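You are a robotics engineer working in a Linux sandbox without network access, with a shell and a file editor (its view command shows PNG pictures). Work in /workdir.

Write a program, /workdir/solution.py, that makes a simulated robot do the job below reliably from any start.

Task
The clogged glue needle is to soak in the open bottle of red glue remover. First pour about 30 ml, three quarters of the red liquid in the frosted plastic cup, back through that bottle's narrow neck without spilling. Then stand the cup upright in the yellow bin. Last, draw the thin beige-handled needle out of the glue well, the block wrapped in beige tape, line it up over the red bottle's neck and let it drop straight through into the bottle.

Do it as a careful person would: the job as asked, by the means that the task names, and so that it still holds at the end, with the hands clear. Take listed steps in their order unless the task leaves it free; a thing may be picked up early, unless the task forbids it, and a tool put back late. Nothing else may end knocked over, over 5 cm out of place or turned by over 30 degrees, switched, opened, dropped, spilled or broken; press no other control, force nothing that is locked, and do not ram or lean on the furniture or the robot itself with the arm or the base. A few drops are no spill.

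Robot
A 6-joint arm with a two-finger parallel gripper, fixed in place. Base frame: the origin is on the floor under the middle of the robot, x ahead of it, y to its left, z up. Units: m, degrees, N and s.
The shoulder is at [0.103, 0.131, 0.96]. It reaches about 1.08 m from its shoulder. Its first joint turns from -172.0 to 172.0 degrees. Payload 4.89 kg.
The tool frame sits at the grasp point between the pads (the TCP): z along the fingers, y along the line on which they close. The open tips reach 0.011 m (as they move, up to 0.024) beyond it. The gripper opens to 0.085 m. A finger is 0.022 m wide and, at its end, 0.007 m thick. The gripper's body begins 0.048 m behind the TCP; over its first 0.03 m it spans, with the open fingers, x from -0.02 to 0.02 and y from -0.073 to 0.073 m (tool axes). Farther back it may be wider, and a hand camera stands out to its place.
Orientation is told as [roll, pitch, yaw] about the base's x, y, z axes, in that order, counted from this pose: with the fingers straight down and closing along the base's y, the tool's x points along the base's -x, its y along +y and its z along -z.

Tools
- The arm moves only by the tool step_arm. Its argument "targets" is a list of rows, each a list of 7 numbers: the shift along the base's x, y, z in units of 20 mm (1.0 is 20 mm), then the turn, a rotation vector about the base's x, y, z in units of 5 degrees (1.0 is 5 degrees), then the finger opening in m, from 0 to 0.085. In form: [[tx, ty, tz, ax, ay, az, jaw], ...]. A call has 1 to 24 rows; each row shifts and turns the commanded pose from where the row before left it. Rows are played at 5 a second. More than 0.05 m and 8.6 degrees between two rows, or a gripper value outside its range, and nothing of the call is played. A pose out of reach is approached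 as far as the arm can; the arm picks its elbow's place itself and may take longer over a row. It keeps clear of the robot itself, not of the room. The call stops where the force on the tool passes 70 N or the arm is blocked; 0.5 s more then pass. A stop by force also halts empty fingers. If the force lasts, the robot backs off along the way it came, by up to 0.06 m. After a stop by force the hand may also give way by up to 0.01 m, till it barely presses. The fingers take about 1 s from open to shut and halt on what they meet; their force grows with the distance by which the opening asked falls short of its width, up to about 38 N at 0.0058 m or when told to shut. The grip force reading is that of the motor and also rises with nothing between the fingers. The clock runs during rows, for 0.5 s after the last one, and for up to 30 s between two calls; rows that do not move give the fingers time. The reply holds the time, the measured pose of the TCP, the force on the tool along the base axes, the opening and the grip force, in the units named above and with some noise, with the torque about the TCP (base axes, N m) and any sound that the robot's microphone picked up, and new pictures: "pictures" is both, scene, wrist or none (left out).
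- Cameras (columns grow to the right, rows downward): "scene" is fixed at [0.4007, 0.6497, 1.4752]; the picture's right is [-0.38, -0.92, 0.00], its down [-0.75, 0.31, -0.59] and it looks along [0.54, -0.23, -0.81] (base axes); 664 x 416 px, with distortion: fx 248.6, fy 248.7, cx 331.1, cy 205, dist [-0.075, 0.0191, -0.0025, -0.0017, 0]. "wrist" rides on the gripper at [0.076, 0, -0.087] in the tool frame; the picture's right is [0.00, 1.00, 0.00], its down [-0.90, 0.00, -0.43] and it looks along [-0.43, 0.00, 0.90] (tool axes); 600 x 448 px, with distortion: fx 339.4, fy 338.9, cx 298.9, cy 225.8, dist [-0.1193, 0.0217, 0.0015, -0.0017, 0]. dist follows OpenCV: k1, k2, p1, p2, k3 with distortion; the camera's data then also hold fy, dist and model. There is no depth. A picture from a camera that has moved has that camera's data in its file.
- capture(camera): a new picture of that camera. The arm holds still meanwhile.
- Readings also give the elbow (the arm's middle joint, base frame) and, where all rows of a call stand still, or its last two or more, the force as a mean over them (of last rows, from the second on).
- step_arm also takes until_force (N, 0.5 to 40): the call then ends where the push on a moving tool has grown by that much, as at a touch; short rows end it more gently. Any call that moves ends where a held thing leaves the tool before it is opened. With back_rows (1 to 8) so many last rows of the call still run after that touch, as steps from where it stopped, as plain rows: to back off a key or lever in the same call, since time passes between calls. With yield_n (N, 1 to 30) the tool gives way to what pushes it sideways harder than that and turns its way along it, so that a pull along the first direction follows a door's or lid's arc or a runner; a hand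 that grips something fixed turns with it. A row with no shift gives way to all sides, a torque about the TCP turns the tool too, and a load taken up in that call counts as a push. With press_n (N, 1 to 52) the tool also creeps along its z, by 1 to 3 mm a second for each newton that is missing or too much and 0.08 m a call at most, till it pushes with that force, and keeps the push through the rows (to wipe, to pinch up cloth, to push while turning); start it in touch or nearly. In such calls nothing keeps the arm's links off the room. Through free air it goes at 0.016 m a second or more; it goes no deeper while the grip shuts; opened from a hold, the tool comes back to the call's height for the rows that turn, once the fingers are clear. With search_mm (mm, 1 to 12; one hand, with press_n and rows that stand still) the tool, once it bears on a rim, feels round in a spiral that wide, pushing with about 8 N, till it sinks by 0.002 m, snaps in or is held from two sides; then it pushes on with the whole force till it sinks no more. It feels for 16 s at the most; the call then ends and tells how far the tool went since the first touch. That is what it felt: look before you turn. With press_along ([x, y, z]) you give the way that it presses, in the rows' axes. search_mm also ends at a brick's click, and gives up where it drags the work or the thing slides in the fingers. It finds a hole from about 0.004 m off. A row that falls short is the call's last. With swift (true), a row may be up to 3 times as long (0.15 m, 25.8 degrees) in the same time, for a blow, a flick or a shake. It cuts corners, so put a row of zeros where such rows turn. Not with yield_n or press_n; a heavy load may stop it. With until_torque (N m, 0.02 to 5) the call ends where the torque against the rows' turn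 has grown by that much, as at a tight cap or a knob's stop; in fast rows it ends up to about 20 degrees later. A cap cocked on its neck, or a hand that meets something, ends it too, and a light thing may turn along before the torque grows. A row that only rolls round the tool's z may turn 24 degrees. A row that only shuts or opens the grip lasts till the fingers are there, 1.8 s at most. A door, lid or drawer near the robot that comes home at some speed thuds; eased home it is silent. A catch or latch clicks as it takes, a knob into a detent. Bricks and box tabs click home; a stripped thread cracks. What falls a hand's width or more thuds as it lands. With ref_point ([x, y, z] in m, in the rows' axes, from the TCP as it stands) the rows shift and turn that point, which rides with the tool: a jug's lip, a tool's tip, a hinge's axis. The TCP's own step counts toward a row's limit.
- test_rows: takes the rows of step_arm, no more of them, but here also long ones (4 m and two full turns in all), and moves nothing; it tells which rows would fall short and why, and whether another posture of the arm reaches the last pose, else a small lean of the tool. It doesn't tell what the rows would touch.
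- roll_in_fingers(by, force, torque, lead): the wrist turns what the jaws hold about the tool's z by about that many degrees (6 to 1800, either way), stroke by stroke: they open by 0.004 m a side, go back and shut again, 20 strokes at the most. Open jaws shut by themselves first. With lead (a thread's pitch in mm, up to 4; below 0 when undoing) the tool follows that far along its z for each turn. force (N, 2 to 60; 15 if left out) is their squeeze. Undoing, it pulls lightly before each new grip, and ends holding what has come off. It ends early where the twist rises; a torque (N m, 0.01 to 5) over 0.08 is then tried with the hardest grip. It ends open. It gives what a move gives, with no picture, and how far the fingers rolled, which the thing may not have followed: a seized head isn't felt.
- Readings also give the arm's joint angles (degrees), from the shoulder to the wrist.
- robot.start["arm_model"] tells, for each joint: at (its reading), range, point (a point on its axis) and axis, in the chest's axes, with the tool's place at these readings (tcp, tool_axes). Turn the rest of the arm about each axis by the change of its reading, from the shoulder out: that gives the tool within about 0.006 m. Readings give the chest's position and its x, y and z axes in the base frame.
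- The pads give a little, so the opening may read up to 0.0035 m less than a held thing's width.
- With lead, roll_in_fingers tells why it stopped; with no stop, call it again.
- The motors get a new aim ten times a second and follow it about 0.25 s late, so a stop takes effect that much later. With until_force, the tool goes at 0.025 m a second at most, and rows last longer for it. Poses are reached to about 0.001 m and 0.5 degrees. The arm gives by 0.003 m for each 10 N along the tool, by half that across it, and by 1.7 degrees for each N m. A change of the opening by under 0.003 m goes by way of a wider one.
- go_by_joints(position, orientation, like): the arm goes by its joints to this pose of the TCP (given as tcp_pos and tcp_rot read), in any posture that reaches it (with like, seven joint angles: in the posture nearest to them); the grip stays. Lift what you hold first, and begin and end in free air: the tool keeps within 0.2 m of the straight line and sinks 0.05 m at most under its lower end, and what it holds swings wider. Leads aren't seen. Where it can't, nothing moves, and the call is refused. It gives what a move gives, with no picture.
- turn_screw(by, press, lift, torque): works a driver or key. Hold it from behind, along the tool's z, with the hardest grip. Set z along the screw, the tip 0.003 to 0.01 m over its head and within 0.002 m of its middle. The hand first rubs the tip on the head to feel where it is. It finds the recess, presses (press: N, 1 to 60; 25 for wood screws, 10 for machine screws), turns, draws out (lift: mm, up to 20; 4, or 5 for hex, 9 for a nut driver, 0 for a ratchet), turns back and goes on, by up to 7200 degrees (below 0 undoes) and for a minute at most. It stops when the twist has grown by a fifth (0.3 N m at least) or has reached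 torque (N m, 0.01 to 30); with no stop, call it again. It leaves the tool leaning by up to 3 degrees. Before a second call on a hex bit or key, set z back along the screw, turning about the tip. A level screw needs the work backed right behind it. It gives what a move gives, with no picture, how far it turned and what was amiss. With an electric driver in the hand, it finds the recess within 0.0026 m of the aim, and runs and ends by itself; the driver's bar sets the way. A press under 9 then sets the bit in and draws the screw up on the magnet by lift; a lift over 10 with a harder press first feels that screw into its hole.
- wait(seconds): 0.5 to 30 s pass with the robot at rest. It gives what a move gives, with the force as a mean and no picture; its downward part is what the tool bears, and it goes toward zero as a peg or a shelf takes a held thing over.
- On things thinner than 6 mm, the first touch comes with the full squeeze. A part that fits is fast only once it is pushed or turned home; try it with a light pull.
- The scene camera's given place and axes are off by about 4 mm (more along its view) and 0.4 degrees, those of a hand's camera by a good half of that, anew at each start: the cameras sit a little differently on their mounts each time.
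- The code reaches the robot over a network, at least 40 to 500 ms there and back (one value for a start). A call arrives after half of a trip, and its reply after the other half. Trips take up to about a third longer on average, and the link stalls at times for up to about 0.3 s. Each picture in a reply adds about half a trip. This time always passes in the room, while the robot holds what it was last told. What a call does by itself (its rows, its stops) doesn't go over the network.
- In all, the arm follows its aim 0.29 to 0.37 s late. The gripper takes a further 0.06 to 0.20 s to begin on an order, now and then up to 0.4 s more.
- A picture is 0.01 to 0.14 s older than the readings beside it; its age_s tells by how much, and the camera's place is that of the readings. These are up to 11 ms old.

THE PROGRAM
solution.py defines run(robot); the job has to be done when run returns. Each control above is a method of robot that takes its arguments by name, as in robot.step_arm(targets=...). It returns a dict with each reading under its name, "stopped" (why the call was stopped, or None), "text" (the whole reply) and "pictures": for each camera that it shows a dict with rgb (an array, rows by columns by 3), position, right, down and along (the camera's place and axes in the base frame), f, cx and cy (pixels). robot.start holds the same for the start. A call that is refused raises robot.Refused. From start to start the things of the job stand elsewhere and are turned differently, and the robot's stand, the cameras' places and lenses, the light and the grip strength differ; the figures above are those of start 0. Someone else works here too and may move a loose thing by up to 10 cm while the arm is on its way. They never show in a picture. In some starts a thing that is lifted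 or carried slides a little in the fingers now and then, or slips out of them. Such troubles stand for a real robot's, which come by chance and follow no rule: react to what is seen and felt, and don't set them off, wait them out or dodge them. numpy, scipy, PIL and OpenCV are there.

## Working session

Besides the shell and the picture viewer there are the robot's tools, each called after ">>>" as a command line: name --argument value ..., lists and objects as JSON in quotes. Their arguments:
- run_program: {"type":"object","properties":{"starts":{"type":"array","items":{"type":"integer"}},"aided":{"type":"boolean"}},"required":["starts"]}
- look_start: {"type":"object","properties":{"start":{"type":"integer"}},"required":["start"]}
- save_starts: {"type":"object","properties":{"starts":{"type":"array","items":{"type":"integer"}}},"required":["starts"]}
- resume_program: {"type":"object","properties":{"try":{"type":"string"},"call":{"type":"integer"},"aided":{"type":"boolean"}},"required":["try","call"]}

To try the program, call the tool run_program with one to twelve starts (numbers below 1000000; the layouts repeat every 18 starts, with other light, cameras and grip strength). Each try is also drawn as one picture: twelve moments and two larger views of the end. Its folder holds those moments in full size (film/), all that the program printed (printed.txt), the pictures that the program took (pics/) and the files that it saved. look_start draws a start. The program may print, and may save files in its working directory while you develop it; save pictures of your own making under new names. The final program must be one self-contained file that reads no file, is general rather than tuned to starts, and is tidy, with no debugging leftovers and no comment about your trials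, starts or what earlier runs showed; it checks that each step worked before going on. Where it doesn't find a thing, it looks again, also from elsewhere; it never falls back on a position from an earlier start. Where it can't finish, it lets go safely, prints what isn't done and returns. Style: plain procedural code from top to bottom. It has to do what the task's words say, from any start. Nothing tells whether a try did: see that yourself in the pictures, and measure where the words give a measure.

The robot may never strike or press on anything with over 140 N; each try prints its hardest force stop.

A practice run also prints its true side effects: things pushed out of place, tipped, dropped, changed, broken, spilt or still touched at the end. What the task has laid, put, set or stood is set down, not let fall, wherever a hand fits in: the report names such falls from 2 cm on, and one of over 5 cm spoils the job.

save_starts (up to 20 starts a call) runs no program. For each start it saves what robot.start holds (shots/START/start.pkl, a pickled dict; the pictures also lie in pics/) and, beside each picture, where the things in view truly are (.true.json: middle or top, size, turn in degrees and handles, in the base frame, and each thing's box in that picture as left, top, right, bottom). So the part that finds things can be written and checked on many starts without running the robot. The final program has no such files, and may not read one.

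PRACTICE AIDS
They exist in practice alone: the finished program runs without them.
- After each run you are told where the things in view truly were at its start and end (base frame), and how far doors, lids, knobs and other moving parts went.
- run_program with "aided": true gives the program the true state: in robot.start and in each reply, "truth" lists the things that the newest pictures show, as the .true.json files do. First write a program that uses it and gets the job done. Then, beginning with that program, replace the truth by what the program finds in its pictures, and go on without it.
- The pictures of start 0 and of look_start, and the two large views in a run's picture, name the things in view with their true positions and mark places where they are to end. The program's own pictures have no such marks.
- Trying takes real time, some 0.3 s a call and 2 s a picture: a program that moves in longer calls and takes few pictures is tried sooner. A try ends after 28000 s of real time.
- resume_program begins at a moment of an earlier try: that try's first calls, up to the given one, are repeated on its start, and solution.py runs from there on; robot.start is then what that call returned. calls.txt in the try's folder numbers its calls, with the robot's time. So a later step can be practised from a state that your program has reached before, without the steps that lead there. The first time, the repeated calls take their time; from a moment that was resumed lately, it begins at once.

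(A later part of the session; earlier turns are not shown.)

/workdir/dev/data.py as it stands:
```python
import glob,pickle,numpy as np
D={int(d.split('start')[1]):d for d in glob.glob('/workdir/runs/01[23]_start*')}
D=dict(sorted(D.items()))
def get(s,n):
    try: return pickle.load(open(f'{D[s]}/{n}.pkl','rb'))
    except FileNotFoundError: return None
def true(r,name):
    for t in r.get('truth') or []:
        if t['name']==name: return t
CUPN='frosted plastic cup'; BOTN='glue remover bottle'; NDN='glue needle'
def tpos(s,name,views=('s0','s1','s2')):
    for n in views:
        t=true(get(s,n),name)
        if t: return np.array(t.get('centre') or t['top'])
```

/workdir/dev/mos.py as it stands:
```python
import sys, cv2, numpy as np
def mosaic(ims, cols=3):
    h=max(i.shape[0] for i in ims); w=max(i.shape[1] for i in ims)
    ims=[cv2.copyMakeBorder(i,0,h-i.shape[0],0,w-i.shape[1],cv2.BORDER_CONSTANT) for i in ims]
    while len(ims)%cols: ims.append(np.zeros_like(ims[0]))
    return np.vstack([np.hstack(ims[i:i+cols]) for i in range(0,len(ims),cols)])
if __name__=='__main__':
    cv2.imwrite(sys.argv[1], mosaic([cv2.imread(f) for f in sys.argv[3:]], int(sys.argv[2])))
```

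```bash
cd /workdir && cat src/50_job.py
```

```text
# Looking round

SPOTTERS = {"cup": (spot_cup, 0.47), "bottle": (spot_bottle, 0.48), "bin": (spot_bin, 0.72),
            "well": (spot_well, 0.7), "glue bottle": (spot_glue_bottle, 0.82)}


def notice(name, views):
    spot, enough = SPOTTERS[name]
    score, place = best_of(map(spot, views))
    if score > enough:
        state["places"][name] = place
    return score > enough


def lookout(bearing, distance):
    return at_height(SHOULDER + level(bearing) * distance, BENCH)


def overview(place):
    return look_at(place, facing(place), 84, 0.52)


def search(name, skip=0):
    """Look over the bench from one place after another, beginning near where the thing was last."""
    places = [lookout(bearing, distance) for distance in (0.9, 0.7, 1.05) for bearing in (58, 32, 80, 10, 45)]
    if name in state["places"]:
        places.sort(key=lambda place: apart(place, state["places"][name]))
    if not any(notice(name, [read_picture(overview(place))]) for place in places[skip:] + places[:skip]):
        raise Unfinished(f"the {name} can't be found")


def survey():
    replies = [overview(lookout(bearing, 0.77)) for bearing in (15, 45, 70)]
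    calibrate(replies)
    state["first views"] = [read_picture(reply) for reply in replies]
    for name in SPOTTERS:
        if not notice(name, state["first views"]) and name != "glue bottle":
            search(name)


def close_in(name, take_picture):
    """Look at a thing from close by till it is where it was last seen; search for it if it has gone."""
    for attempt in range(5):
        before = state["places"][name]
        view = read_picture(take_picture())
        notice("glue bottle", [view])
        if not notice(name, [view]):
            search(name, attempt)
        elif apart(before, state["places"][name]) < 0.01:
            return view
    raise Setback(f"the {name} is not seen clearly")


# The cup

def plan_pour(seat):
    neck, lip = state["places"]["bottle"], seat_point(seat, LIP)
    stages = ((DRY_TILT, 0.025), (68, LIP_GAP), (86, LIP_GAP))
    return choose([(1e-4 * abs(heading - facing(neck) + 5), heading,
                    [(neck + UP * gap - tool_axes(heading, seat[3] + tilt) @ lip, seat[3] + tilt) for tilt, gap in stages])
                   for heading in HEADINGS], 2 * RIM_RADIUS, ["cup", "bottle"])


def fresh_seat():
    """How to hold the cup: with the flattest hand that reaches both the cup and the bottle."""
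    for pitch in (70, 76, 82, 88, 94):
        seat = np.r_[UP * CUP_GRIP @ tool_axes(0, pitch), pitch]
        if plan_pour(seat) and plan_cup_grip(pitch):
            return seat
    raise Unfinished("there is no clear way to take the cup and pour from it")


def plan_cup_grip(pitch):
    grip = at_height(state["places"]["cup"], BENCH + RIM_HEIGHT - CUP_GRIP)
    return choose([(5e-5 * abs(heading - facing(grip)), heading, [(grip, pitch), (grip + UP * 0.1, pitch)])
                   for heading in HEADINGS], OPEN, ["cup"])


def hover_over_cup(height):
    heading, (grip, pitch) = plan_cup_grip(fresh_seat()[3])
    return travel(grip + UP * height, heading, pitch, picture=True, rest=2)


def blend(old, new, noise):
    """Take a real change at once, and average one that may be noise."""
    return new if np.any(np.abs(new - old) > noise) else old + 0.4 * (new - old)


def track_cup(view):
    score, seat = fit_held_cup(view, state["seat"])
    if score < 0.25:
        raise Setback("the cup is not seen in the fingers")
    state["seat"] = blend(state["seat"], seat, [0.002, 0.002, 0.002, 1.8])


def pick_up_cup():
    set_jaw(OPEN)
    notice("bottle", [close_in("cup", lambda: hover_over_cup(0.14))])
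    close_in("cup", lambda: hover_over_cup(0.06))
    seat = fresh_seat()
    heading, (grip, pitch) = plan_cup_grip(seat[3])
    travel(grip + UP * 0.04, heading, pitch)
    if move(grip, speed=0.04, touch=5)["stopped"]:
        raise Setback("the fingers met something on the way to the cup")
    state.update(held="cup", seat=seat)
    set_jaw(CUP_JAW)
    track_cup(read_picture(move(grip + UP * 0.015, speed=0.03, picture=True, rest=2)))
    rise()


def set_cup_down(floor):
    """Lower the cup, upright, till it stands on this spot; then let go and rise."""
    foot = -UP * RIM_HEIGHT
    for height in (0.04, 0.012):
        seat = state["seat"]
        reply = move(floor + UP * height, pitch=seat[3], point=seat_point(seat, foot), speed=0.06, picture=True, touch=8)
        if reply["stopped"]:
            raise Setback("something is in the cup's way down")
        track_cup(read_picture(reply))
    seat = state["seat"]
    move(floor + UP * 0.007, pitch=seat[3], point=seat_point(seat, foot), speed=0.03, spin=10)
    if not move(floor - UP * 0.01, point=seat_point(seat, foot), speed=0.01, touch=3)["stopped"]:
        raise Setback("the cup met nothing to stand on")
    state["held"] = None
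    set_jaw(OPEN)
    rise()


def look_at_bottle():
    neck = state["places"]["bottle"]
    return look_at(neck, facing(neck) - 5, min(state["seat"][3] + 35, 115), 0.22)


def track_neck(view):
    score, neck = fit_bottle(view, state["places"]["bottle"], 0.003)
    if score < 0.36:
        raise Setback("the bottle's neck is not where it was")
    state["places"]["bottle"] = blend(state["places"]["bottle"], neck, 0.003)


def hold_lip(tilt, gap, spin=12, rest=2, **options):
    """Tilt the cup about its lip, held this far over the neck; then see where both are."""
    aim = state["places"]["bottle"] - level(state["heading"]) * LIP_SHORT + UP * gap
    seat = state["seat"]
    view = read_picture(move(aim, pitch=seat[3] + tilt, point=seat_point(seat, LIP),
                             speed=0.05, spin=spin, rest=rest, picture=True, **options))
    track_cup(view)
    track_neck(view)
    return view


def tilt_leaving(volume):
    return brentq(lambda tilt: cup_volume(tilt, LIP_HEAD) - volume, 20, 89)


def gauge(views):
    volumes = [volume for volume in (measure_cup(view, state["seat"]) for view in views) if volume]
    if not volumes:
        raise Setback("the liquid in the cup is not seen")
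    return np.median(volumes)


def tip_cup(first_tilt, last_tilt):
    """Tilt slowly, so that the stream stays narrow, then back; gives what is left in the cup."""
    hold_lip(first_tilt - 3, LIP_GAP + 0.002, spin=6)
    hold_lip(first_tilt, LIP_GAP + 0.001, spin=3)
    for tilt in np.linspace(first_tilt, last_tilt, int((last_tilt - first_tilt) / 1.2) + 2)[1:]:
        hold_lip(tilt, LIP_GAP, spin=POUR_RATE, rest=0, steady=True)
    hold_lip(last_tilt, LIP_GAP, rest=4)
    return gauge([hold_lip(DRY_TILT + 11, LIP_GAP + 0.002, rest=3), hold_lip(DRY_TILT + 5, 0.01), hold_lip(DRY_TILT, 0.015)])


def back_off_cup():
    """Stop any flow, then lift the lip clear and right the cup."""
    seat = state["seat"]
    lip = seat_point(seat, LIP)
    for tilt, lift in ((DRY_TILT, 0.002), (DRY_TILT - 10, 0.05), (10, 0.06)):
        if state["pitch"] > seat[3] + tilt + 1:
            move(state["tcp"] + state["axes"] @ lip + UP * lift, pitch=seat[3] + tilt, point=lip,
                 speed=0.08, spin=20, rest=0)


def pour():
    if not state["held"]:
        pick_up_cup()
    track_cup(close_in("bottle", look_at_bottle))
    plan = plan_pour(state["seat"])
    if not plan:
        put_cup_back()
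        raise Setback("the bottle can't be reached with this grip")
    seat = state["seat"]
    move(state["places"]["bottle"] + UP * 0.08, plan[0], seat[3] + DRY_TILT - 8, seat_point(seat, LIP),
         speed=0.08, spin=20, rest=0)
    volume = gauge([hold_lip(DRY_TILT, 0.02), hold_lip(DRY_TILT, 0.012)])
    last_tilt = tilt_leaving(VOLUME_LEFT)
    for _ in range(4):
        if volume < VOLUME_LEFT + 2.5:
            break
        volume = tip_cup(min(tilt_leaving(volume * 1.25), last_tilt - 2), last_tilt)
        last_tilt += min(0.8 * (tilt_leaving(VOLUME_LEFT) - tilt_leaving(volume)), 2)
    back_off_cup()
    print(f"About {volume:.0f} ml are left in the cup; {VOLUME_LEFT:.0f} should be.")
    if volume > VOLUME_LEFT + 4:
        raise Setback("too little ran out of the cup")


def put_cup_back():
    heading, (grip, pitch) = plan_cup_grip(state["seat"][3])
    travel(at_height(grip, CARRY), heading, pitch)
    set_cup_down(at_height(grip, BENCH))


def plan_bin():
    """A spot on the bin's floor, and a heading that leaves the hand most room between the walls."""
    pose, seat = state["places"]["bin"], state["seat"]
    options = []
    for heading in (pose[2] + 90) % 15 + np.arange(0, 500, 15):
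        for along, across in np.mgrid[-0.04:0.041:0.02, -0.016:0.017:0.008].reshape(2, -1).T:
            rim = at_height(in_bin(pose, np.array([along, across, 0])), BIN_FLOOR + RIM_HEIGHT)
            tcp = rim - tool_axes(heading, seat[3]) @ seat[:3]
            cost = 0.05 * abs(along) + 0.3 * abs(across) + 2e-5 * abs(heading - facing(pose))
            options.append((cost, heading, [(tcp, seat[3]), (tcp + UP * 0.14, seat[3])]))
    plan = choose(options, OPEN, ["cup"])
    if not plan:
        raise Unfinished("the hand can't reach into the bin")
    heading, (tcp, pitch) = plan
    return heading, at_height(tcp + tool_axes(heading, pitch) @ seat[:3], BIN_FLOOR)


def hover_over_bin():
    heading, floor = plan_bin()
    seat = state["seat"]
    return travel(at_height(floor, CARRY + CUP_GRIP), heading, seat[3], seat[:3], picture=True, rest=2)


def cup_stands_in_bin():
    pose = state["places"]["bin"]
    offset = state["places"]["cup"] - pose
    return abs(offset @ level(pose[2])) < BIN_LENGTH / 2 and abs(offset @ level(pose[2] + 90)) < BIN_WIDTH / 2


def bin_the_cup():
    if state["held"]:
        track_cup(close_in("bin", hover_over_bin))
        hover_over_bin()
        set_cup_down(plan_bin()[1])
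    middle = at_height(state["places"]["bin"], BIN_FLOOR)
    if not notice("cup", [read_picture(play([], picture=True))]):
        if not notice("cup", [read_picture(look_at(middle, facing(middle), 76, 0.33))]):
            search("cup")
    if not cup_stands_in_bin():
        pick_up_cup()
        raise Setback("the cup is not in the bin")


# The needle

def views_round(place, distance):
    return [read_picture(look_at(place, facing(place) + turn, 100, distance)) for turn in (-65, 55, -5)]


def in_well(needle):
    middle, way = needle
    return way[2] < -0.8 and np.linalg.norm(np.cross(state["places"]["well"] - middle, way)) < 0.01


def likeliest_needle(views):
    """The needle in the well, or else what is most like it and wasn't there at first; None if there is none."""
    finds = []
    for score, needle in spot_needles(views):
        if in_well(needle):
            finds.append((score + 0.15, needle))
        elif needle[0, 2] < WELL_MOUTH and abs(needle[1, 2]) < 0.8:
            before = max(needle_scores([view], needle[:1], needle[1:])[0][0] for view in state["first views"])
            finds.append((score - max(before, 0), needle))
    score, needle = best_of(finds)
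    return needle if score > 0.25 else None


def find_needle():
    if "needle" not in state["places"]:
        close_in("well", lambda: look_at(state["places"]["well"], facing(state["places"]["well"]), 90, 0.3))
        state["places"]["needle"] = state["places"]["well"]
    last = at_height(state["places"]["needle"], WELL_MOUTH)
    for place in [last, *(last + 0.13 * spokes(4))]:
        views = views_round(place, 0.29)
        needle = likeliest_needle(views)
        if needle is not None:
            if in_well(needle):
                state["first views"] += views
            return needle
    raise Unfinished("the needle can't be found")


def plan_needle_grip(needle):
    """Close across the handle: deep in the fingers if it stands, with their very ends if it lies."""
    middle, way = needle
    bite = np.array([0.003, 0, 0.004] if middle[2] > BENCH + 0.045 else [-0.002, 0, 0.016])
    options = []
    for heading in HEADINGS:
        askew = abs(way @ level(heading + 90))
        slope = np.degrees(np.arctan2(-way[2], way @ level(heading)))
        if askew < 0.6 and -50 < slope < 100:
            pitch = slope + np.clip(90 - slope, 30, 80)
            options.append((0.08 * askew, heading, [(middle - tool_axes(heading, pitch) @ bite, pitch)]))
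    plan = choose(options, NEEDLE_JAW, ["well"])
    if not plan:
        raise Unfinished("the hand can't get at the needle")
    return plan


def pick_up_needle():
    set_jaw(OPEN)
    needle = find_needle()
    middle, way = needle
    state["places"]["needle"] = middle
    heading, (grip, pitch) = plan_needle_grip(needle)
    out = -way if in_well(needle) else UP
    state["jaw"] = NEEDLE_JAW
    view = read_picture(travel(grip + out * 0.035, heading, pitch, picture=True, rest=2))
    shifts = np.linspace(-0.004, 0.004, 33)[:, None] * level(heading + 90)
    scores = needle_scores([view], middle + shifts, np.tile(way, (len(shifts), 1)))[0]
    if scores.max() < 0.15:
        raise Setback("the needle is not in front of the fingers")
    shift = shifts[scores.argmax()]
    if move(grip + shift, speed=0.02, touch=3, rest=2)["stopped"]:
        move(state["tcp"] + UP * 0.0005)
    tip = (middle + way * (NEEDLE_LENGTH - HANDLE_LENGTH / 2) - state["tcp"]) @ state["axes"]
    forward, _, along = way @ state["axes"]
    state.update(held="needle", seat=np.array([tip[0], 0, tip[2], 90 + np.degrees(np.arctan2(forward, along))]))
    set_jaw(0.0)
    move(state["tcp"] + out * 0.06, speed=0.03)
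    rise()


def track_needle(view):
    score, seat = fit_held_needle(view, state["seat"])
    if score > 0.45:
        state["seat"] = seat
    return score > 0.45


def line_up_needle():
    """Hang the needle plumb with its tip a little over the neck."""
    track_needle(close_in("bottle", look_at_bottle))
    neck, seat = state["places"]["bottle"], state["seat"]
    plan = choose([(1e-4 * abs(heading - facing(neck) + 5), heading,
                    [(neck + UP * gap - tool_axes(heading, seat[3]) @ seat[:3], seat[3]) for gap in (-NEEDLE_DIP, 0.02)])
                   for heading in HEADINGS], NEEDLE_JAW, ["bottle"])
    if not plan:
        raise Unfinished("the needle can't be held over the bottle")
    travel(neck + UP * 0.06, plan[0], seat[3], seat[:3])
    for gap in (0.02, 0.012, 0.03, 0.012):
        aim = state["places"]["bottle"] + UP * gap
        view = read_picture(move(aim, point=state["seat"][:3], speed=0.06, picture=True, rest=2))
        if view["place"][2] > NECK_TOP + 0.015:
            track_neck(view)
        if track_needle(view) and gap < 0.015:
            return
    raise Setback("the needle is not seen in the fingers")


def drop_the_needle():
    if not state["held"]:
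        pick_up_needle()
    line_up_needle()
    neck, tip = state["places"]["bottle"], state["seat"][:3]
    move(neck + UP * 0.006, point=tip, speed=0.03)
    if move(neck - UP * NEEDLE_DIP, point=tip, speed=0.02, touch=2.5, rest=2)["stopped"]:
        raise Setback("the needle's tip met the bottle")
    state["held"] = None
    state["places"]["needle"] = neck
    if track_needle(read_picture(set_jaw(NEEDLE_JAW, picture=True))):
        raise Setback("the needle clings to a finger")
    rise()
    set_jaw(OPEN)
    if likeliest_needle(views_round(at_height(neck, BENCH), 0.34)) is not None:
        raise Setback("the needle missed the bottle")


# The whole job

def get_clear():
    if state["held"] == "cup":
        back_off_cup()
    rise()


def persist(step):
    for _ in range(7):
        try:
            get_clear()
            return step()
        except Setback as setback:
            print(f"Trying again: {setback}.")
    raise Unfinished("it failed each time")


def let_go():
    """Put down whatever is held where the cup first stood."""
    if state["held"] == "cup":
        put_cup_back()


def run(robot):
    state.clear()
    state.update(robot=robot, jaw=OPEN, held=None, mount=ORIGIN, places={})
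    note_pose(robot.start)
    steps = {"find the things": survey, "pour the remover into its bottle": pour,
             "stand the cup in the bin": bin_the_cup, "drop the needle into the bottle": drop_the_needle}
    try:
        for name in list(steps):
            persist(steps[name])
            del steps[name]
        print("Done.")
    except (Unfinished, robot.Refused) as trouble:
        print(f"Stopped: {trouble}. Not done: {'; '.join(steps)}.")
        try:
            persist(let_go)
        except (Unfinished, robot.Refused) as trouble:
            print(f"The {state['held']} could not be put down: {trouble}.")
```

```bash
cd /workdir && cat src/30_cam.py src/40_find.py src/42_needle.py src/45_held.py
```

```text
# Pictures

def project(view, points):
    x, y, z = np.moveaxis((points - view["place"]) @ view["axes"].T, -1, 0)
    z = np.maximum(z, 0.3 * np.hypot(x, y) + 1e-6)
    x, y = x / z, y / z
    k1, k2, p1, p2, k3 = view["dist"]
    q = x * x + y * y
    gain = 1 + q * (k1 + q * (k2 + q * k3))
    return np.stack([view["cx"] + view["f"] * (x * gain + 2 * p1 * x * y + p2 * (q + 2 * x * x)),
                     view["cy"] + view["fy"] * (y * gain + p1 * (q + 2 * y * y) + 2 * p2 * x * y)], -1)


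def rays(view, pixels):
    lens = np.array([[view["f"], 0, view["cx"]], [0, view["fy"], view["cy"]], [0, 0, 1]])
    flat = cv2.undistortPointsIter(np.asarray(pixels, float).reshape(-1, 1, 2), lens, view["dist"],
                                   None, None, (cv2.TERM_CRITERIA_COUNT, 20, 0))[:, 0]
    return unit(np.column_stack([flat, np.ones(len(flat))]) @ view["axes"])


def on_plane(view, pixels, z):
    ways = rays(view, pixels)
    return view["place"] + ways * (z - view["place"][2]) / np.minimum(ways[:, 2:], -0.01)


def sample(image, pixels):
    grid = np.asarray(pixels, np.float32).reshape(-1, 2)
    padded = np.resize(grid, (len(grid) // 1000 + 1, 1000, 2))
    values = cv2.remap(image, padded, None, cv2.INTER_LINEAR, borderMode=cv2.BORDER_REPLICATE)
    return values.ravel()[:len(grid)].reshape(np.shape(pixels)[:-1])


def probe(view, layer, places, offsets):
    """A layer's values at these offsets round each of the places."""
    return sample(view[layer], project(view, places[:, None] + offsets))


def outline(view, points):
    return cv2.convexHull(np.clip(project(view, points), -3000, 3000).round().astype(np.int32))


def read_picture(reply):
    """The wrist picture as grey, red and yellow layers, with the part that the hand leaves free."""
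    shot = reply["pictures"]["wrist"]
    axes = np.array([shot["right"], shot["down"], shot["along"]], float)
    tool = axes.T @ LENS_AXES
    view = {"axes": axes, "place": np.array(shot["position"]) + tool @ state["mount"], "tool": tool,
            "tcp": np.array(shot["position"]) - tool @ LENS, "width": reply["gripper_width"],
            "f": shot["f"], "fy": shot.get("fy", shot["f"]), "cx": shot["cx"], "cy": shot["cy"],
            "dist": np.array(shot.get("dist", np.zeros(5)), float)}
    image = shot["rgb"] / state["white"]
    image = (image / max(np.percentile(image[::4, ::4].min(-1), 85), 0.5)).astype(np.float32)
    r, g, b = cv2.split(image)
    view["grey"] = (r + g + b) / 3
    view["pale"] = (g + b) / 2
    view["yellow"] = (g - b) / (g + b + 0.05)
    view["red"] = (r - g) / (r + g + 0.05) - 0.7 * np.maximum(view["yellow"], 0)
    view["frame"] = np.zeros_like(r)
    view["frame"][3:-25, 3:-3] = 1
    view["free"] = view["frame"].copy()
    half, tip = view["width"] / 2, finger_tip(view["width"]) + 0.002
    finger = np.array([[0.012, half, tip], [-0.012, half - 0.001, tip], [0.012, half + 0.01, tip],
                       [0.018, half + 0.03, -0.022], [0.02, 0.075, -0.045], [0.02, 0.07, -0.07],
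                       [-0.02, half / 2, -0.07], [-0.012, half - 0.001, tip - 0.04]])
    parts = [finger, finger * [1, -1, 1]]
    if state["held"] == "cup":
        parts.append(seat_point(state["seat"], np.vstack([0.04 * spokes(16), 0.033 * spokes(16) - UP * CUP_DEPTH])))
    for part in parts:
        cv2.fillConvexPoly(view["free"], outline(view, view["tcp"] + part @ tool.T), 0)
    return view


def finger_tip(width):
    """How far the tips reach beyond the TCP at this opening."""
    return np.interp(width, [0, 0.03, 0.06, OPEN], [0.021, 0.0205, 0.016, 0.008])


def edge_pixels(view, edges):
    return project(view, np.vstack([edge[0] for edge in edges]))


def edge_evidence(view, edges, usable, steps):
    """Normals of the edges in the picture, and how much like that edge the picture looks along each."""
    normals, evidence = [], []
    for points, layer, sign, inside in edges:
        pixels = project(view, points)
        across = unit(np.gradient(pixels, axis=0)[:, ::-1] * [-1, 1] + 1e-9)
        across *= np.sign(np.sum(across * (pixels - project(view, inside))))
        profiles = sample(view[layer], pixels[:, None] + steps[:, None] * across[:, None])
        rise = gaussian_filter1d(profiles, 3.5, axis=1, order=1) * 4 / EDGE_CONTRAST[layer]
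        rise = np.maximum(sign * rise, 0) if sign else np.abs(rise)
        normals.append(across)
        evidence.append(rise / (1 + rise))
    seen = sample(usable, edge_pixels(view, edges)) > 0.5
    return np.vstack(normals)[seen], np.vstack(evidence)[seen], seen


def fit_edges(view, model, guess, spread, usable=None):
    """Fit a model to the picture; gives its parameters and each edge's score, from 0 to 1.

    model(parameters) lists edges as (points, layer, sign, inside). The sign tells whether the layer
    rises (1), falls (-1) or does either (0) across the edge, going away from the point inside.
    """
    usable = view["free"] if usable is None else usable
    guess, spread = np.array(guess, float), np.array(spread, float)
    random = np.random.default_rng(0)
    steps = np.arange(-40, 40.1, 0.25)
    best = np.zeros(len(guess))
    for scatter, blurs in ((1.0, (3, 3, 2, 2, 1.5, 1, 1)), (0.2, (1.5, 1, 1, 0.6, 0.3, 0.1)), (0.04, (0.1,) * 6)):
        edges = model(guess + best * spread)
        normals, evidence, seen = edge_evidence(view, edges, usable, steps)
        if seen.mean() < 0.3:
            return guess, np.zeros(len(edges))
        pixels = edge_pixels(view, edges)
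        slopes = [np.sum((edge_pixels(view, model(guess + (best + nudge) * spread)) - pixels)[seen] * normals, 1)
                  for nudge in 0.02 * np.eye(len(guess))]
        shifts = scatter * random.normal(size=(1500, len(guess)))
        for blur in blurs:
            index = np.clip((shifts @ slopes / 0.02 - steps[0]) * 4 + 0.5, 0, len(steps) - 1).astype(int)
            match = gaussian_filter1d(evidence, 4 * blur, axis=1)[np.arange(len(evidence)), index]
            order = np.argsort(0.1 * np.sum((best + shifts) ** 2, 1) - match.sum(1))
            elite = shifts[order[:40]]
            shifts = np.vstack([elite, np.tile(elite, (15, 1))
                                + random.normal(size=(600, 40)) @ (elite - elite.mean(0)) / 9])
        best = best + elite[0]
    owners = np.repeat(np.arange(len(edges)), [len(edge[0]) for edge in edges])[seen]
    counts = np.maximum(np.bincount(owners, minlength=len(edges)), [len(edge[0]) / 2 for edge in edges])
    return guess + best * spread, np.bincount(owners, match[order[0]], len(edges)) / counts


def band_edges(view, points, thickness, inside):
    """Both outlines of a round wire that runs along the points."""
    aside = unit(np.cross(np.gradient(points, axis=0), points - view["place"])) * thickness / 2
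    return [(points + aside, "pale", 0, inside), (points - aside, "pale", 0, inside)]


def calibrate(replies):
    """Find the camera's colour cast from the white bench, and its seat on the mount from the open fingers."""
    colours = np.vstack([reply["pictures"]["wrist"]["rgb"][::4, ::4].reshape(-1, 3) for reply in replies])
    colours = colours[colours.max(1) < 250]
    state["white"] = np.median(colours[colours.min(1) >= np.percentile(colours.min(1), 65)], 0)
    views = [read_picture(reply) for reply in replies]
    brightest = np.minimum(np.max([view["grey"] for view in views], 0), 0.8)
    view = dict(views[0], place=LENS, axes=LENS_AXES, grey=brightest / 4)

    def fingers(mount):
        return [(np.linspace(a, b, 10) * [1, side, 1] - mount, "grey", 1, np.array([0.003, side * 0.045, -0.003]) - mount)
                for a, b in FINGER_EDGES for side in (-1, 1)]

    mount, scores = fit_edges(view, fingers, ORIGIN, [0.002, 0.002, 0.004], np.ones_like(brightest))
    if scores.mean() > 0.3:
        state["mount"] = mount


# Finding things on the bench. Each spot_ function gives (score, place) for one picture.

NOTHING = (0.0, None)


def best_of(finds):
    return max(finds, key=lambda find: find[0], default=NOTHING)


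def red_patches(view, z):
    """Middles of the red patches that have about a vessel's width, taken to lie at height z."""
    mask = ((view["red"] > 0.07) & (view["grey"] > 0.15)).astype(np.uint8)
    depth = cv2.distanceTransform(cv2.morphologyEx(mask, cv2.MORPH_CLOSE, np.ones((7, 7))), cv2.DIST_L2, 5)
    depth *= view["free"]
    for _ in range(12):
        _, size, _, pixel = cv2.minMaxLoc(depth)
        cv2.circle(depth, pixel, int(size) + 2, 0, -1)
        place = on_plane(view, pixel, z)[0]
        if 0.009 < size * np.linalg.norm(place - view["place"]) / view["f"] < 0.05 and apart(place, SHOULDER) < 1.25:
            yield place


def fit_standing_cup(view, rim, spread):
    ring = spokes(48)

    def model(p):
        middle, pool = np.array([p[0], p[1], p[2]]), np.array([p[0], p[1], p[2] - p[3]])
        return (band_edges(view, middle + RIM_RADIUS * ring, RIM_THICKNESS, middle)
                + [(pool + cup_radius(p[3]) * ring, "red", -1, pool)])

    found, scores = fit_edges(view, model, [*rim, 0.072], [spread, spread, 0.001, 0.004])
    return min(scores[:2].mean(), scores[2]), found[:3]


def spot_cup(view):
    return best_of(fit_standing_cup(view, at_height(place, BENCH + RIM_HEIGHT), 0.008)
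                   for place in red_patches(view, BENCH + 0.012))


def neck_edges(view, neck):
    away = heading_of(neck - view["place"])
    far = arc(away - 85, away + 85, 20)
    top = neck - UP * COLLAR_DROP
    under = top - UP * COLLAR_THICKNESS
    return [(neck + NECK_RADIUS * far, "pale", 1, neck), (top + COLLAR_RADIUS * far, "pale", 0, top),
            (top - NECK_RADIUS * far, "red", -1, top), (under + NECK_RADIUS * far, "pale", 0, under),
            (under - COLLAR_RADIUS * far, "red", 1, under)]


def fit_bottle(view, neck, spread):
    away = heading_of(neck - view["place"])
    wall = np.linspace(-0.12, -0.04, 16)[:, None] * UP

    def model(p):
        sides = [(p + wall + side * BOTTLE_RADIUS * level(away + 90), "pale", 0, p + wall) for side in (-1, 1)]
        return neck_edges(view, p) + (sides if spread > 0.003 else [])

    found, scores = fit_edges(view, model, neck, [spread, spread, 0.001])
    return np.sqrt(scores[:5].mean() * scores[[2, 4]].mean()), found


def spot_bottle(view):
    return best_of(fit_bottle(view, at_height(place, NECK_TOP), 0.01)
                   for place in red_patches(view, BENCH + 0.08))


def marked_places(view, mask, z, stride):
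    """Where the marked pixels would lie at height z, as far as that is near the robot."""
    pixels = np.argwhere((mask & (view["free"] > 0))[::stride, ::stride])[:, ::-1] * stride
    places = on_plane(view, pixels, z) if len(pixels) else np.zeros((0, 3))
    return places[apart(places.T, SHOULDER) < 1.25]


def peak(scores, places):
    if not len(places) or scores.max() <= 0:
        return NOTHING
    top = (scores > 0.8 * scores.max()) & (apart(places.T, places[scores.argmax()]) < 0.012)
    return float(scores.max()), places[top].mean(0)


def spot_glue_bottle(view):
    """The clear bottle is only in the way: an even white cap over a grey body."""
    neutral = np.hypot(view["red"], view["yellow"]) < 0.07
    bright = cv2.blur(view["grey"], (7, 7)) > cv2.blur(view["grey"], (41, 41)) + 0.04
    places = marked_places(view, neutral & bright, GLUE_TOP, 2)
    cap = probe(view, "grey", places, np.vstack([0.01 * spokes(10), 0.005 * spokes(4)])).min(1)
    body = np.vstack([0.021 * spokes(12) - UP * drop for drop in (0.045, 0.08, 0.115)])
    shade = probe(view, "grey", places, body) / np.maximum(cap[:, None], 0.8)
    greyish = (shade > 0.3) & (shade < 0.85) & (np.abs(probe(view, "yellow", places, body)) < 0.07)
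    greyish &= probe(view, "red", places, body) < 0.03
    edge = np.clip((cap[:, None] - probe(view, "grey", places, 0.018 * spokes(16))) / 0.08, 0, 1)
    return peak(greyish.mean(1) * edge.mean(1) * (cap > 0.8), places)


def spot_well(view):
    """The well's mouth is a dark hole in a grey ring, with beige tape all round."""
    mask = (view["grey"] < 0.5) & (view["yellow"] < 0.12) & (cv2.blur(view["yellow"], (41, 41)) > 0.08)
    places = marked_places(view, mask, WELL_MOUTH, 1)
    hole = probe(view, "grey", places, 0.002 * spokes(6)).max(1)
    ring = np.minimum(probe(view, "grey", places, 0.0058 * spokes(12)), 0.6).mean(1)
    bare = np.clip((0.16 - probe(view, "yellow", places, 0.005 * spokes(12))) / 0.06, 0, 1).mean(1)
    top = 0.019 * spokes(16) - UP * 0.015
    tape = np.clip(probe(view, "yellow", places, top) / 0.12, 0, 1) * (probe(view, "grey", places, top) > 0.4)
    return peak(np.clip((ring - hole) / 0.3, 0, 1) * bare * tape.mean(1) ** 3, places)


def spot_bin(view):
    """Match the bin's outline to the deep yellow in the picture; its outer walls may look pale."""
    mask = ((view["yellow"] > 0.33) & (view["grey"] > 0.12)).astype(np.uint8)
    mask = cv2.morphologyEx(cv2.morphologyEx(mask, cv2.MORPH_CLOSE, np.ones((3, 3))), cv2.MORPH_OPEN, np.ones((7, 7)))
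    places = marked_places(view, mask > 0, BENCH + BIN_HEIGHT * 0.8, 4)
    if len(places) < 150:
        return NOTHING
    free = view["free"][::2, ::2] > 0
    yellow = (mask[::2, ::2] > 0) & free
    across = np.linspace(-0.5, 0.5, 5)
    parts = [np.stack(np.meshgrid(*spans), -1).reshape(-1, 3) * [BIN_LENGTH, BIN_WIDTH, BIN_HEIGHT] for spans in (
        (across, across, [1]), (across, across, [0, 0.55]), ([-0.5], across, [0, 1]),
        (across, [-0.5, -0.45], [0, 1]), (across, [0.45, 0.5], [0, 1]))]

    def mismatch(pose):
        opening, whole = np.zeros((2, *free.shape), np.uint8)
        for part in parts:
            cv2.fillConvexPoly(opening if part is parts[0] else whole, outline(view, in_bin(pose, part)), 1, shift=1)
        return 1 - np.count_nonzero(whole & yellow) / np.count_nonzero(opening & whole & free | yellow)

    def settle(pose, size):
        simplex = pose + size * np.vstack([ORIGIN, np.diag([0.03, 0.03, 20])])
        return minimize(mismatch, pose, method="Nelder-Mead", options={"initial_simplex": simplex, "maxfev": 80}).x

    poses = sorted((settle(at_height(np.median(places, 0), heading), 1) for heading in range(0, 360, 45)), key=mismatch)
    pose = min((settle(settle(pose, -0.5), 0.2) for pose in poses[:3]), key=mismatch)
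    in_view = sample(view["free"], project(view, in_bin(pose, parts[0]))).mean()
    return (1 - mismatch(pose)) * np.interp(in_view, [0, 0.4, 1], [0, 0.9, 1]), pose


def needle_scores(views, middles, ways):
    """How much each line (the handle's middle, the way to the tip) looks like a beige handle, and like a shaft."""
    half = HANDLE_LENGTH / 2
    stations = np.r_[-half - 0.003, np.linspace(0.002 - half, half - 0.003, 8), half + 0.002,
                     np.linspace(half + 0.002, NEEDLE_LENGTH - half, 20)]
    points = middles[:, None] + stations[:, None] * ways[:, None]
    handle, shaft = [], []
    for view in views:
        aside = unit(np.cross(ways, middles - view["place"]))[:, None]
        yellow = np.array([sample(view["yellow"], project(view, points[:, :10] + aside * shift))
                           for shift in (-0.0035, -0.001, 0.001, 0.0035)])
        ridge = np.tanh((yellow[[1, 2]] - yellow[[0, 3]]).min(0)[:, 1:-1] / 0.2).mean(1)
        ends = np.tanh((yellow[1:3, :, [1, -2]] - yellow[1:3, :, [0, -1]]) / 0.15).mean(0).min(1)
        left, middle, right = (sample(view["grey"], project(view, points[:, 10:] + aside * shift))
                               for shift in (-0.0015, 0, 0.0015))
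        line = np.tanh((np.minimum(left, right) - middle) / 0.03) * (np.abs(left - right) < 0.1)
        seen = sample(view["free"], project(view, middles))
        handle.append(seen * (0.6 * ridge + 0.4 * ends))
        shaft.append(seen * np.maximum(line, -0.3).mean(1))
    return np.mean(handle, 0), np.mean(shaft, 0)


def fit_needle(views, place):
    random = np.random.default_rng(0)
    lines = np.hstack([place + 0.003 * random.normal(size=(3000, 3)), unit(random.normal(size=(3000, 3)))])
    for turn in range(24):
        lines[:, 3:] = unit(lines[:, 3:])
        handle, shaft = needle_scores(views, lines[:, :3], lines[:, 3:])
        above_bench = lines[:, 2] + lines[:, 5] * (NEEDLE_LENGTH - HANDLE_LENGTH / 2) > BENCH - 0.005
        scores = (handle + 0.5 * shaft) * above_bench
        elite = lines[np.argsort(-scores)[:20]]
        bred = np.tile(elite, (30, 1)) + random.normal(size=(600, 6)) * np.repeat([0.0015, 0.15], 3) * 0.88 ** turn
        bred[::3, 3:] *= -1
        lines = np.vstack([elite, bred])
    return scores.max(), elite[0].reshape(2, 3)


def spot_needles(views):
    """Everything in these pictures that is like the needle, as (score, [the handle's middle, way to the tip])."""
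    disc = cv2.getStructuringElement(cv2.MORPH_ELLIPSE, (15, 15))
    slim = [cv2.morphologyEx(cv2.blur(view["yellow"], (3, 3)), cv2.MORPH_TOPHAT, disc) for view in views]
    places = np.vstack([marked_places(view, layer > 0.12, z, 2) for view, layer in zip(views, slim)
                        for z in BENCH + np.arange(0.002, 0.08, 0.002)])
    support = np.mean([np.minimum(sample(layer * view["free"], project(view, places)), 0.3)
                       for view, layer in zip(views, slim)], 0)
    finds = []
    while len(finds) < 8 and support.max(initial=0) > 0.1:
        place = places[support.argmax()]
        finds.append(fit_needle(views, place))
        support[np.linalg.norm(places - place, axis=1) < 0.015] = 0
    return finds


# Things in the hand. A seat is a point of the thing in the tool's axes and the pitch that stands it upright:
# (x, y, z, pitch). The point is the middle of the cup's rim, or the needle's tip.

def seat_point(seat, offsets):
    """Points of the held thing in the tool's axes, from their offsets with the thing upright."""
    return seat[:3] + offsets @ tool_axes(0, seat[3])


def seen_at(view, seat, offsets):
    return view["tcp"] + seat_point(seat, offsets) @ view["tool"].T


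def tilt_in(view, seat):
    return (np.degrees(np.arctan2(-view["tool"][2, 2], view["tool"][2, 0])) - seat[3] + 180) % 360 - 180


def fit_held_cup(view, seat):
    """Fit the squeezed rim, with the pool while the cup is upright and with its foot once it is tilted."""
    squeeze = [1, min(0.162 + 11.3 * view["width"], 1), 1]
    oval = RIM_RADIUS * spokes(72) * squeeze
    upright = abs(tilt_in(view, seat)) < 20

    def model(p):
        edges = band_edges(view, seen_at(view, p, oval), RIM_THICKNESS, seen_at(view, p, ORIGIN))
        if upright:
            pool = seen_at(view, p, -UP * p[4])
            return edges + [(pool + cup_radius(p[4]) * spokes(60), "red", -1, pool)]
        foot = seen_at(view, p, FOOT_RADIUS * arc(100, 260, 36) * squeeze - UP * CUP_DEPTH)
        return edges + band_edges(view, foot, 0.001, seen_at(view, p, -UP * CUP_DEPTH))

    found, scores = fit_edges(view, model, [*seat, 0.073], [0.003, 0.001, 0.004, 4, 0.004], view["frame"])
    return min(scores[:2].mean(), scores[2:].mean()), found[:4]


def measure_cup(view, seat):
    """The volume in the tilted cup, from where the liquid's edge crosses its floor; None if that isn't seen."""
    chords = np.arange(-0.8, 0.9, 0.005) * CUP_FLOOR
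    floor = np.stack(np.meshgrid(chords, np.linspace(-0.008, 0.008, 17), [-CUP_DEPTH], indexing="ij"), -1)
    redness = sample(view["red"], project(view, seen_at(view, seat, floor))).mean((1, 2))
    rise = gaussian_filter1d(redness, 4, order=1)
    if np.ptp(redness) < 0.08:
        return None
    tilt = tilt_in(view, seat)
    cos, sin = level(tilt)[:2]
    return cup_volume(tilt, (CUP_MOUTH - chords[rise.argmax()]) * sin - CUP_DEPTH * cos)


def fit_held_needle(view, seat):
    """The needle slides without turning: find where its shaft ends, and its handle between the fingers."""
    thin = cv2.morphologyEx(cv2.blur(view["grey"], (1, 3)), cv2.MORPH_BLACKHAT, np.ones((1, 9)))
    view = dict(view, thin=np.tanh(cv2.dilate(thin, np.ones((1, 11))) / 0.1))
    slides = np.mgrid[-0.012:0.012:0.0005, 0:1, -0.022:0.012:0.0005].reshape(3, -1).T
    tips, up = seen_at(view, seat, slides), view["tool"] @ tool_axes(0, seat[3])[2]
    span = np.linspace(0.0005, 0.004, 8)[:, None] * up

    def step(layer, places):
        return (probe(view, layer, places, span) - probe(view, layer, places, -span)).mean(1)

    shaft = probe(view, "thin", tips, 6 * span).mean(1)
    tip = np.maximum(step("thin", tips), 0) * shaft
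    ends = tips + up * (NEEDLE_LENGTH + 0.0015)
    end = (np.tanh(step("grey", ends) / 0.15) - np.tanh(step("yellow", ends) / 0.15)) / 2
    best = np.argmax(tip + end - 5 * np.linalg.norm(slides, axis=1))
    return min(tip[best], end[best]), np.r_[seat_point(seat, slides[best]), seat[3]]
```

```bash
cd /workdir && cat dev/rec.py dev/x2.py dev/lib.py dev/brief.py; ls runs | tail -15; ls runs/017_*0 | head -50
```

```text
# ---- development recorder (not part of the final program)
import pickle as _pk, traceback as _tb
np.set_printoptions(precision=4, suppress=True, linewidth=220)
_log = open('log.txt', 'w')
_n = [0]
def _say(*a): print(*a, file=_log, flush=True)
_play = play
def play(poses, **k):
    robot = state['robot']
    return _play(poses, **k)
class _Robot:
    def __init__(s, r): s.r = r; s.start = r.start; s.Refused = r.Refused; s.calls = 0
    def step_arm(s, **k):
        r = s.r.step_arm(**k); s.calls += 1; s.last = r
        if r['stopped'] or r.get('heard'): _say('  call', s.calls, r['clock'], (r['stopped'] or '')[:60], r.get('heard'), r['tcp_pos'], r['force'])
        if r['pictures']:
            _n[0] += 1
            st = {a: b for a, b in state.items() if a not in ('robot', 'first views')}
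            who = [f.name for f in _tb.extract_stack() if f.name not in ('play', 'move', 'travel', 'step_arm', 'run', 'persist', 'f', '<module>', '<lambda>', '<listcomp>', 'look_at', 'main')][-2:]
            _pk.dump(dict(r, state=st, who=who), open(f'p{_n[0]:03d}.pkl', 'wb'))
            _say(f"p{_n[0]} call {s.calls} t{r['clock']} {'/'.join(who)} h{state['heading']:.0f} p{state['pitch']:.1f} w{r['gripper_width']}")
        return r
def _wrap(name, show):
    g = globals()[name]
    def f(*a, **k):
        out = g(*a, **k); _say('     ', name, show(out, *a)); return out
    globals()[name] = f
_fmt = lambda o, *a: f'{o[0]:.2f} {o[1]}'
for _k, (_f, _t) in list(SPOTTERS.items()):
    if _k != 'glue bottle':
        _wrap(_f.__name__, _fmt); SPOTTERS[_k] = (globals()[_f.__name__], _t)
_wrap('fit_held_cup', lambda o, v, s: f"{o[0]:.2f} {o[1]} tilt {tilt_in(v, o[1]):.1f} lip {((seen_at(v, o[1], LIP) - state['places']['bottle']) @ np.array([level(state['heading']), level(state['heading'] + 90), UP]).T * 1000).round(1)}")
_wrap('fit_held_needle', _fmt); _wrap('measure_cup', lambda o, *a: o)
_wrap('spot_needles', lambda o, *a: ' '.join(f'{q:.2f}{n[0].round(3)}' for q, n in sorted(o, key=lambda f: -f[0])[:4]))
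_wrap('likeliest_needle', lambda o, *a: None if o is None else o.ravel())
_fb = fit_bottle
def fit_bottle(v, n, s):
    o = _fb(v, n, s)
    if s < 0.005: _say('      neck', _fmt(o))
    return o
_run = run
def run(robot):
    _run(_Robot(robot))
import os
_s = int(os.getcwd().split('start')[-1])
def pour(): pass
def bin_the_cup(): pass
_pn = pick_up_needle
_first = [True]
def pick_up_needle():
    global rise
    if not _first[0]: return _pn()
    _first[0] = False
    _r = rise
    def rise():
        if not state['held']: _r()
    try: _pn()
    finally: rise = _r
    g = np.random.default_rng(_s); k = _s % 6
    if k == 0: move(state['tcp'] - UP * 0.015)
    if k == 1: pass
    if k == 2: move(state['tcp'] + UP * 0.04)
    if k == 3: rise()
    if k >= 4:
        rise(); b = state['places']['bottle']; move(at_height(state['tcp'] + (b - state['tcp']) * (0.4 if k == 4 else 0.75), CARRY), state['heading'] + g.uniform(-20, 20), 115)
    state['held'] = None; set_jaw(0.012); state['held'] = 'needle'; set_jaw(0.0)
import glob,sys,time,pickle
sys.path.insert(0,'/workdir/dev')
for f in sorted(glob.glob('/workdir/src/*.py')): exec(compile(open(f).read(),f,'exec'))
from data import *
from mos import mosaic
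np.set_printoptions(precision=4, suppress=True, linewidth=200)
state.update(mount=np.zeros(3),white=np.ones(3)*200,held=None)
def crop(im,cx,cy,h,s):
    return cv2.resize(cv2.getRectSubPix(im,(2*h,2*h),(cx-.5,cy-.5)),None,fx=s,fy=s,interpolation=cv2.INTER_CUBIC)
def bgr(r): return np.ascontiguousarray(r['pictures']['wrist']['rgb'][...,::-1])
def over(r,pix,c=None,h=75,s=4,text=''):
    cx,cy=np.round(np.vstack(pix).mean(0)) if c is None else np.round(c)
    im=crop(bgr(r),cx,cy,h,s)
    for p,col in zip(pix,[(0,255,0),(255,0,0),(0,255,255),(255,0,255),(255,255,0)]*3):
        for u in ((p-[cx-h,cy-h]+.5)*s-.5).reshape(-1,2): cv2.circle(im,tuple(int(round(x)) for x in u),1,col,-1)
    cv2.putText(im,str(text),(5,20),0,0.6,(255,0,0),2)
    return im
def white(s):
    im=np.vstack([get(s,n)['pictures']['wrist']['rgb'][::4,::4].reshape(-1,3) for n in ('s0','s1','s2')]).astype(float)
    m=im.min(1); return np.median(im[(m>np.percentile(m,60))&(im.max(1)<250)],0)
def setup(s):
    state.update(mount=np.zeros(3),held=None); calibrate([get(s,n) for n in ('s0','s1','s2')])
def pic(run,s,n):
    r=pickle.load(open(glob.glob(f'/workdir/runs/{run:03d}_start{s}/p{n:03d}.pkl')[0],'rb')); state.update(r['state']); return r
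def label(im,t):
    cv2.putText(im,str(t),(5,20),0,.7,(0,200,0),2); return im
def save(ims,cols): cv2.imwrite('/workdir/pics/m.png',mosaic(ims,cols))
def level_of(r,guess):
    v=read_picture(r); q,neck=fit_bottle(v,state['places']['bottle'],0.003)
    neck=v['place']+(neck-v['place'])*(NECK_TOP-v['place'][2])/(neck-v['place'])[2]
    away=heading_of(neck-v['place']); zs=np.arange(0.815,0.862,0.0001); out=[]
    for a,lay,sg in ((away,'red',-1),(away+180,'grey',1)):
        prof=probe(v,lay,np.array([at_height(neck,z) for z in zs]),0.0228*arc(a-60,a+60,60))
        d=np.median(sg*gaussian_filter1d(prof,6,axis=0,order=1),1); d[np.abs(zs-guess)>0.006]=-1; out.append(zs[d.argmax()])
    return v,neck,np.array(out)
import sys,re,glob
for f in sorted(glob.glob(f'/workdir/runs/{int(sys.argv[1]):03d}_start*/log.txt')):
    out=[]; 
    for l in open(f):
        if l[0]=='p': p=l.split(); 
        if l[0]=='p' and 'pour/bottle_view' in l: out.append(f'[{p[0]} B]')
        if 'tilt' in l: tilt=re.search(r'tilt (\S+)',l)[1]
        if 'measure_cup' in l: v=l.split()[-1]; out.append(f"{p[0]}:{tilt}={v[:4]}")
    print(f.split('/')[-2],p[-1],' '.join(out))
016_start4
016_start5
016_start9
017_start0
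017_start1
017_start10
017_start11
017_start2
017_start3
017_start4
017_start5
017_start6
017_start7
017_start8
017_start9
runs/017_start0:
calls.txt
film
film.png
log.txt
p001.pkl
p002.pkl
p003.pkl
p004.pkl
p005.pkl
p006.pkl
p007.pkl
p008.pkl
p009.pkl
p010.pkl
p011.pkl
p012.pkl
p013.pkl
p014.pkl
p015.pkl
p016.pkl
p017.pkl
p018.pkl
p019.pkl
p020.pkl
p021.pkl
p022.pkl
p023.pkl
p024.pkl
p025.pkl
p026.pkl
p027.pkl
p028.pkl
p029.pkl
p030.pkl
p031.pkl
p032.pkl
pics
printed.txt
solution.py

runs/017_start10:
calls.txt
film
film.png
log.txt
p001.pkl
p002.pkl
p003.pkl
p004.pkl
```

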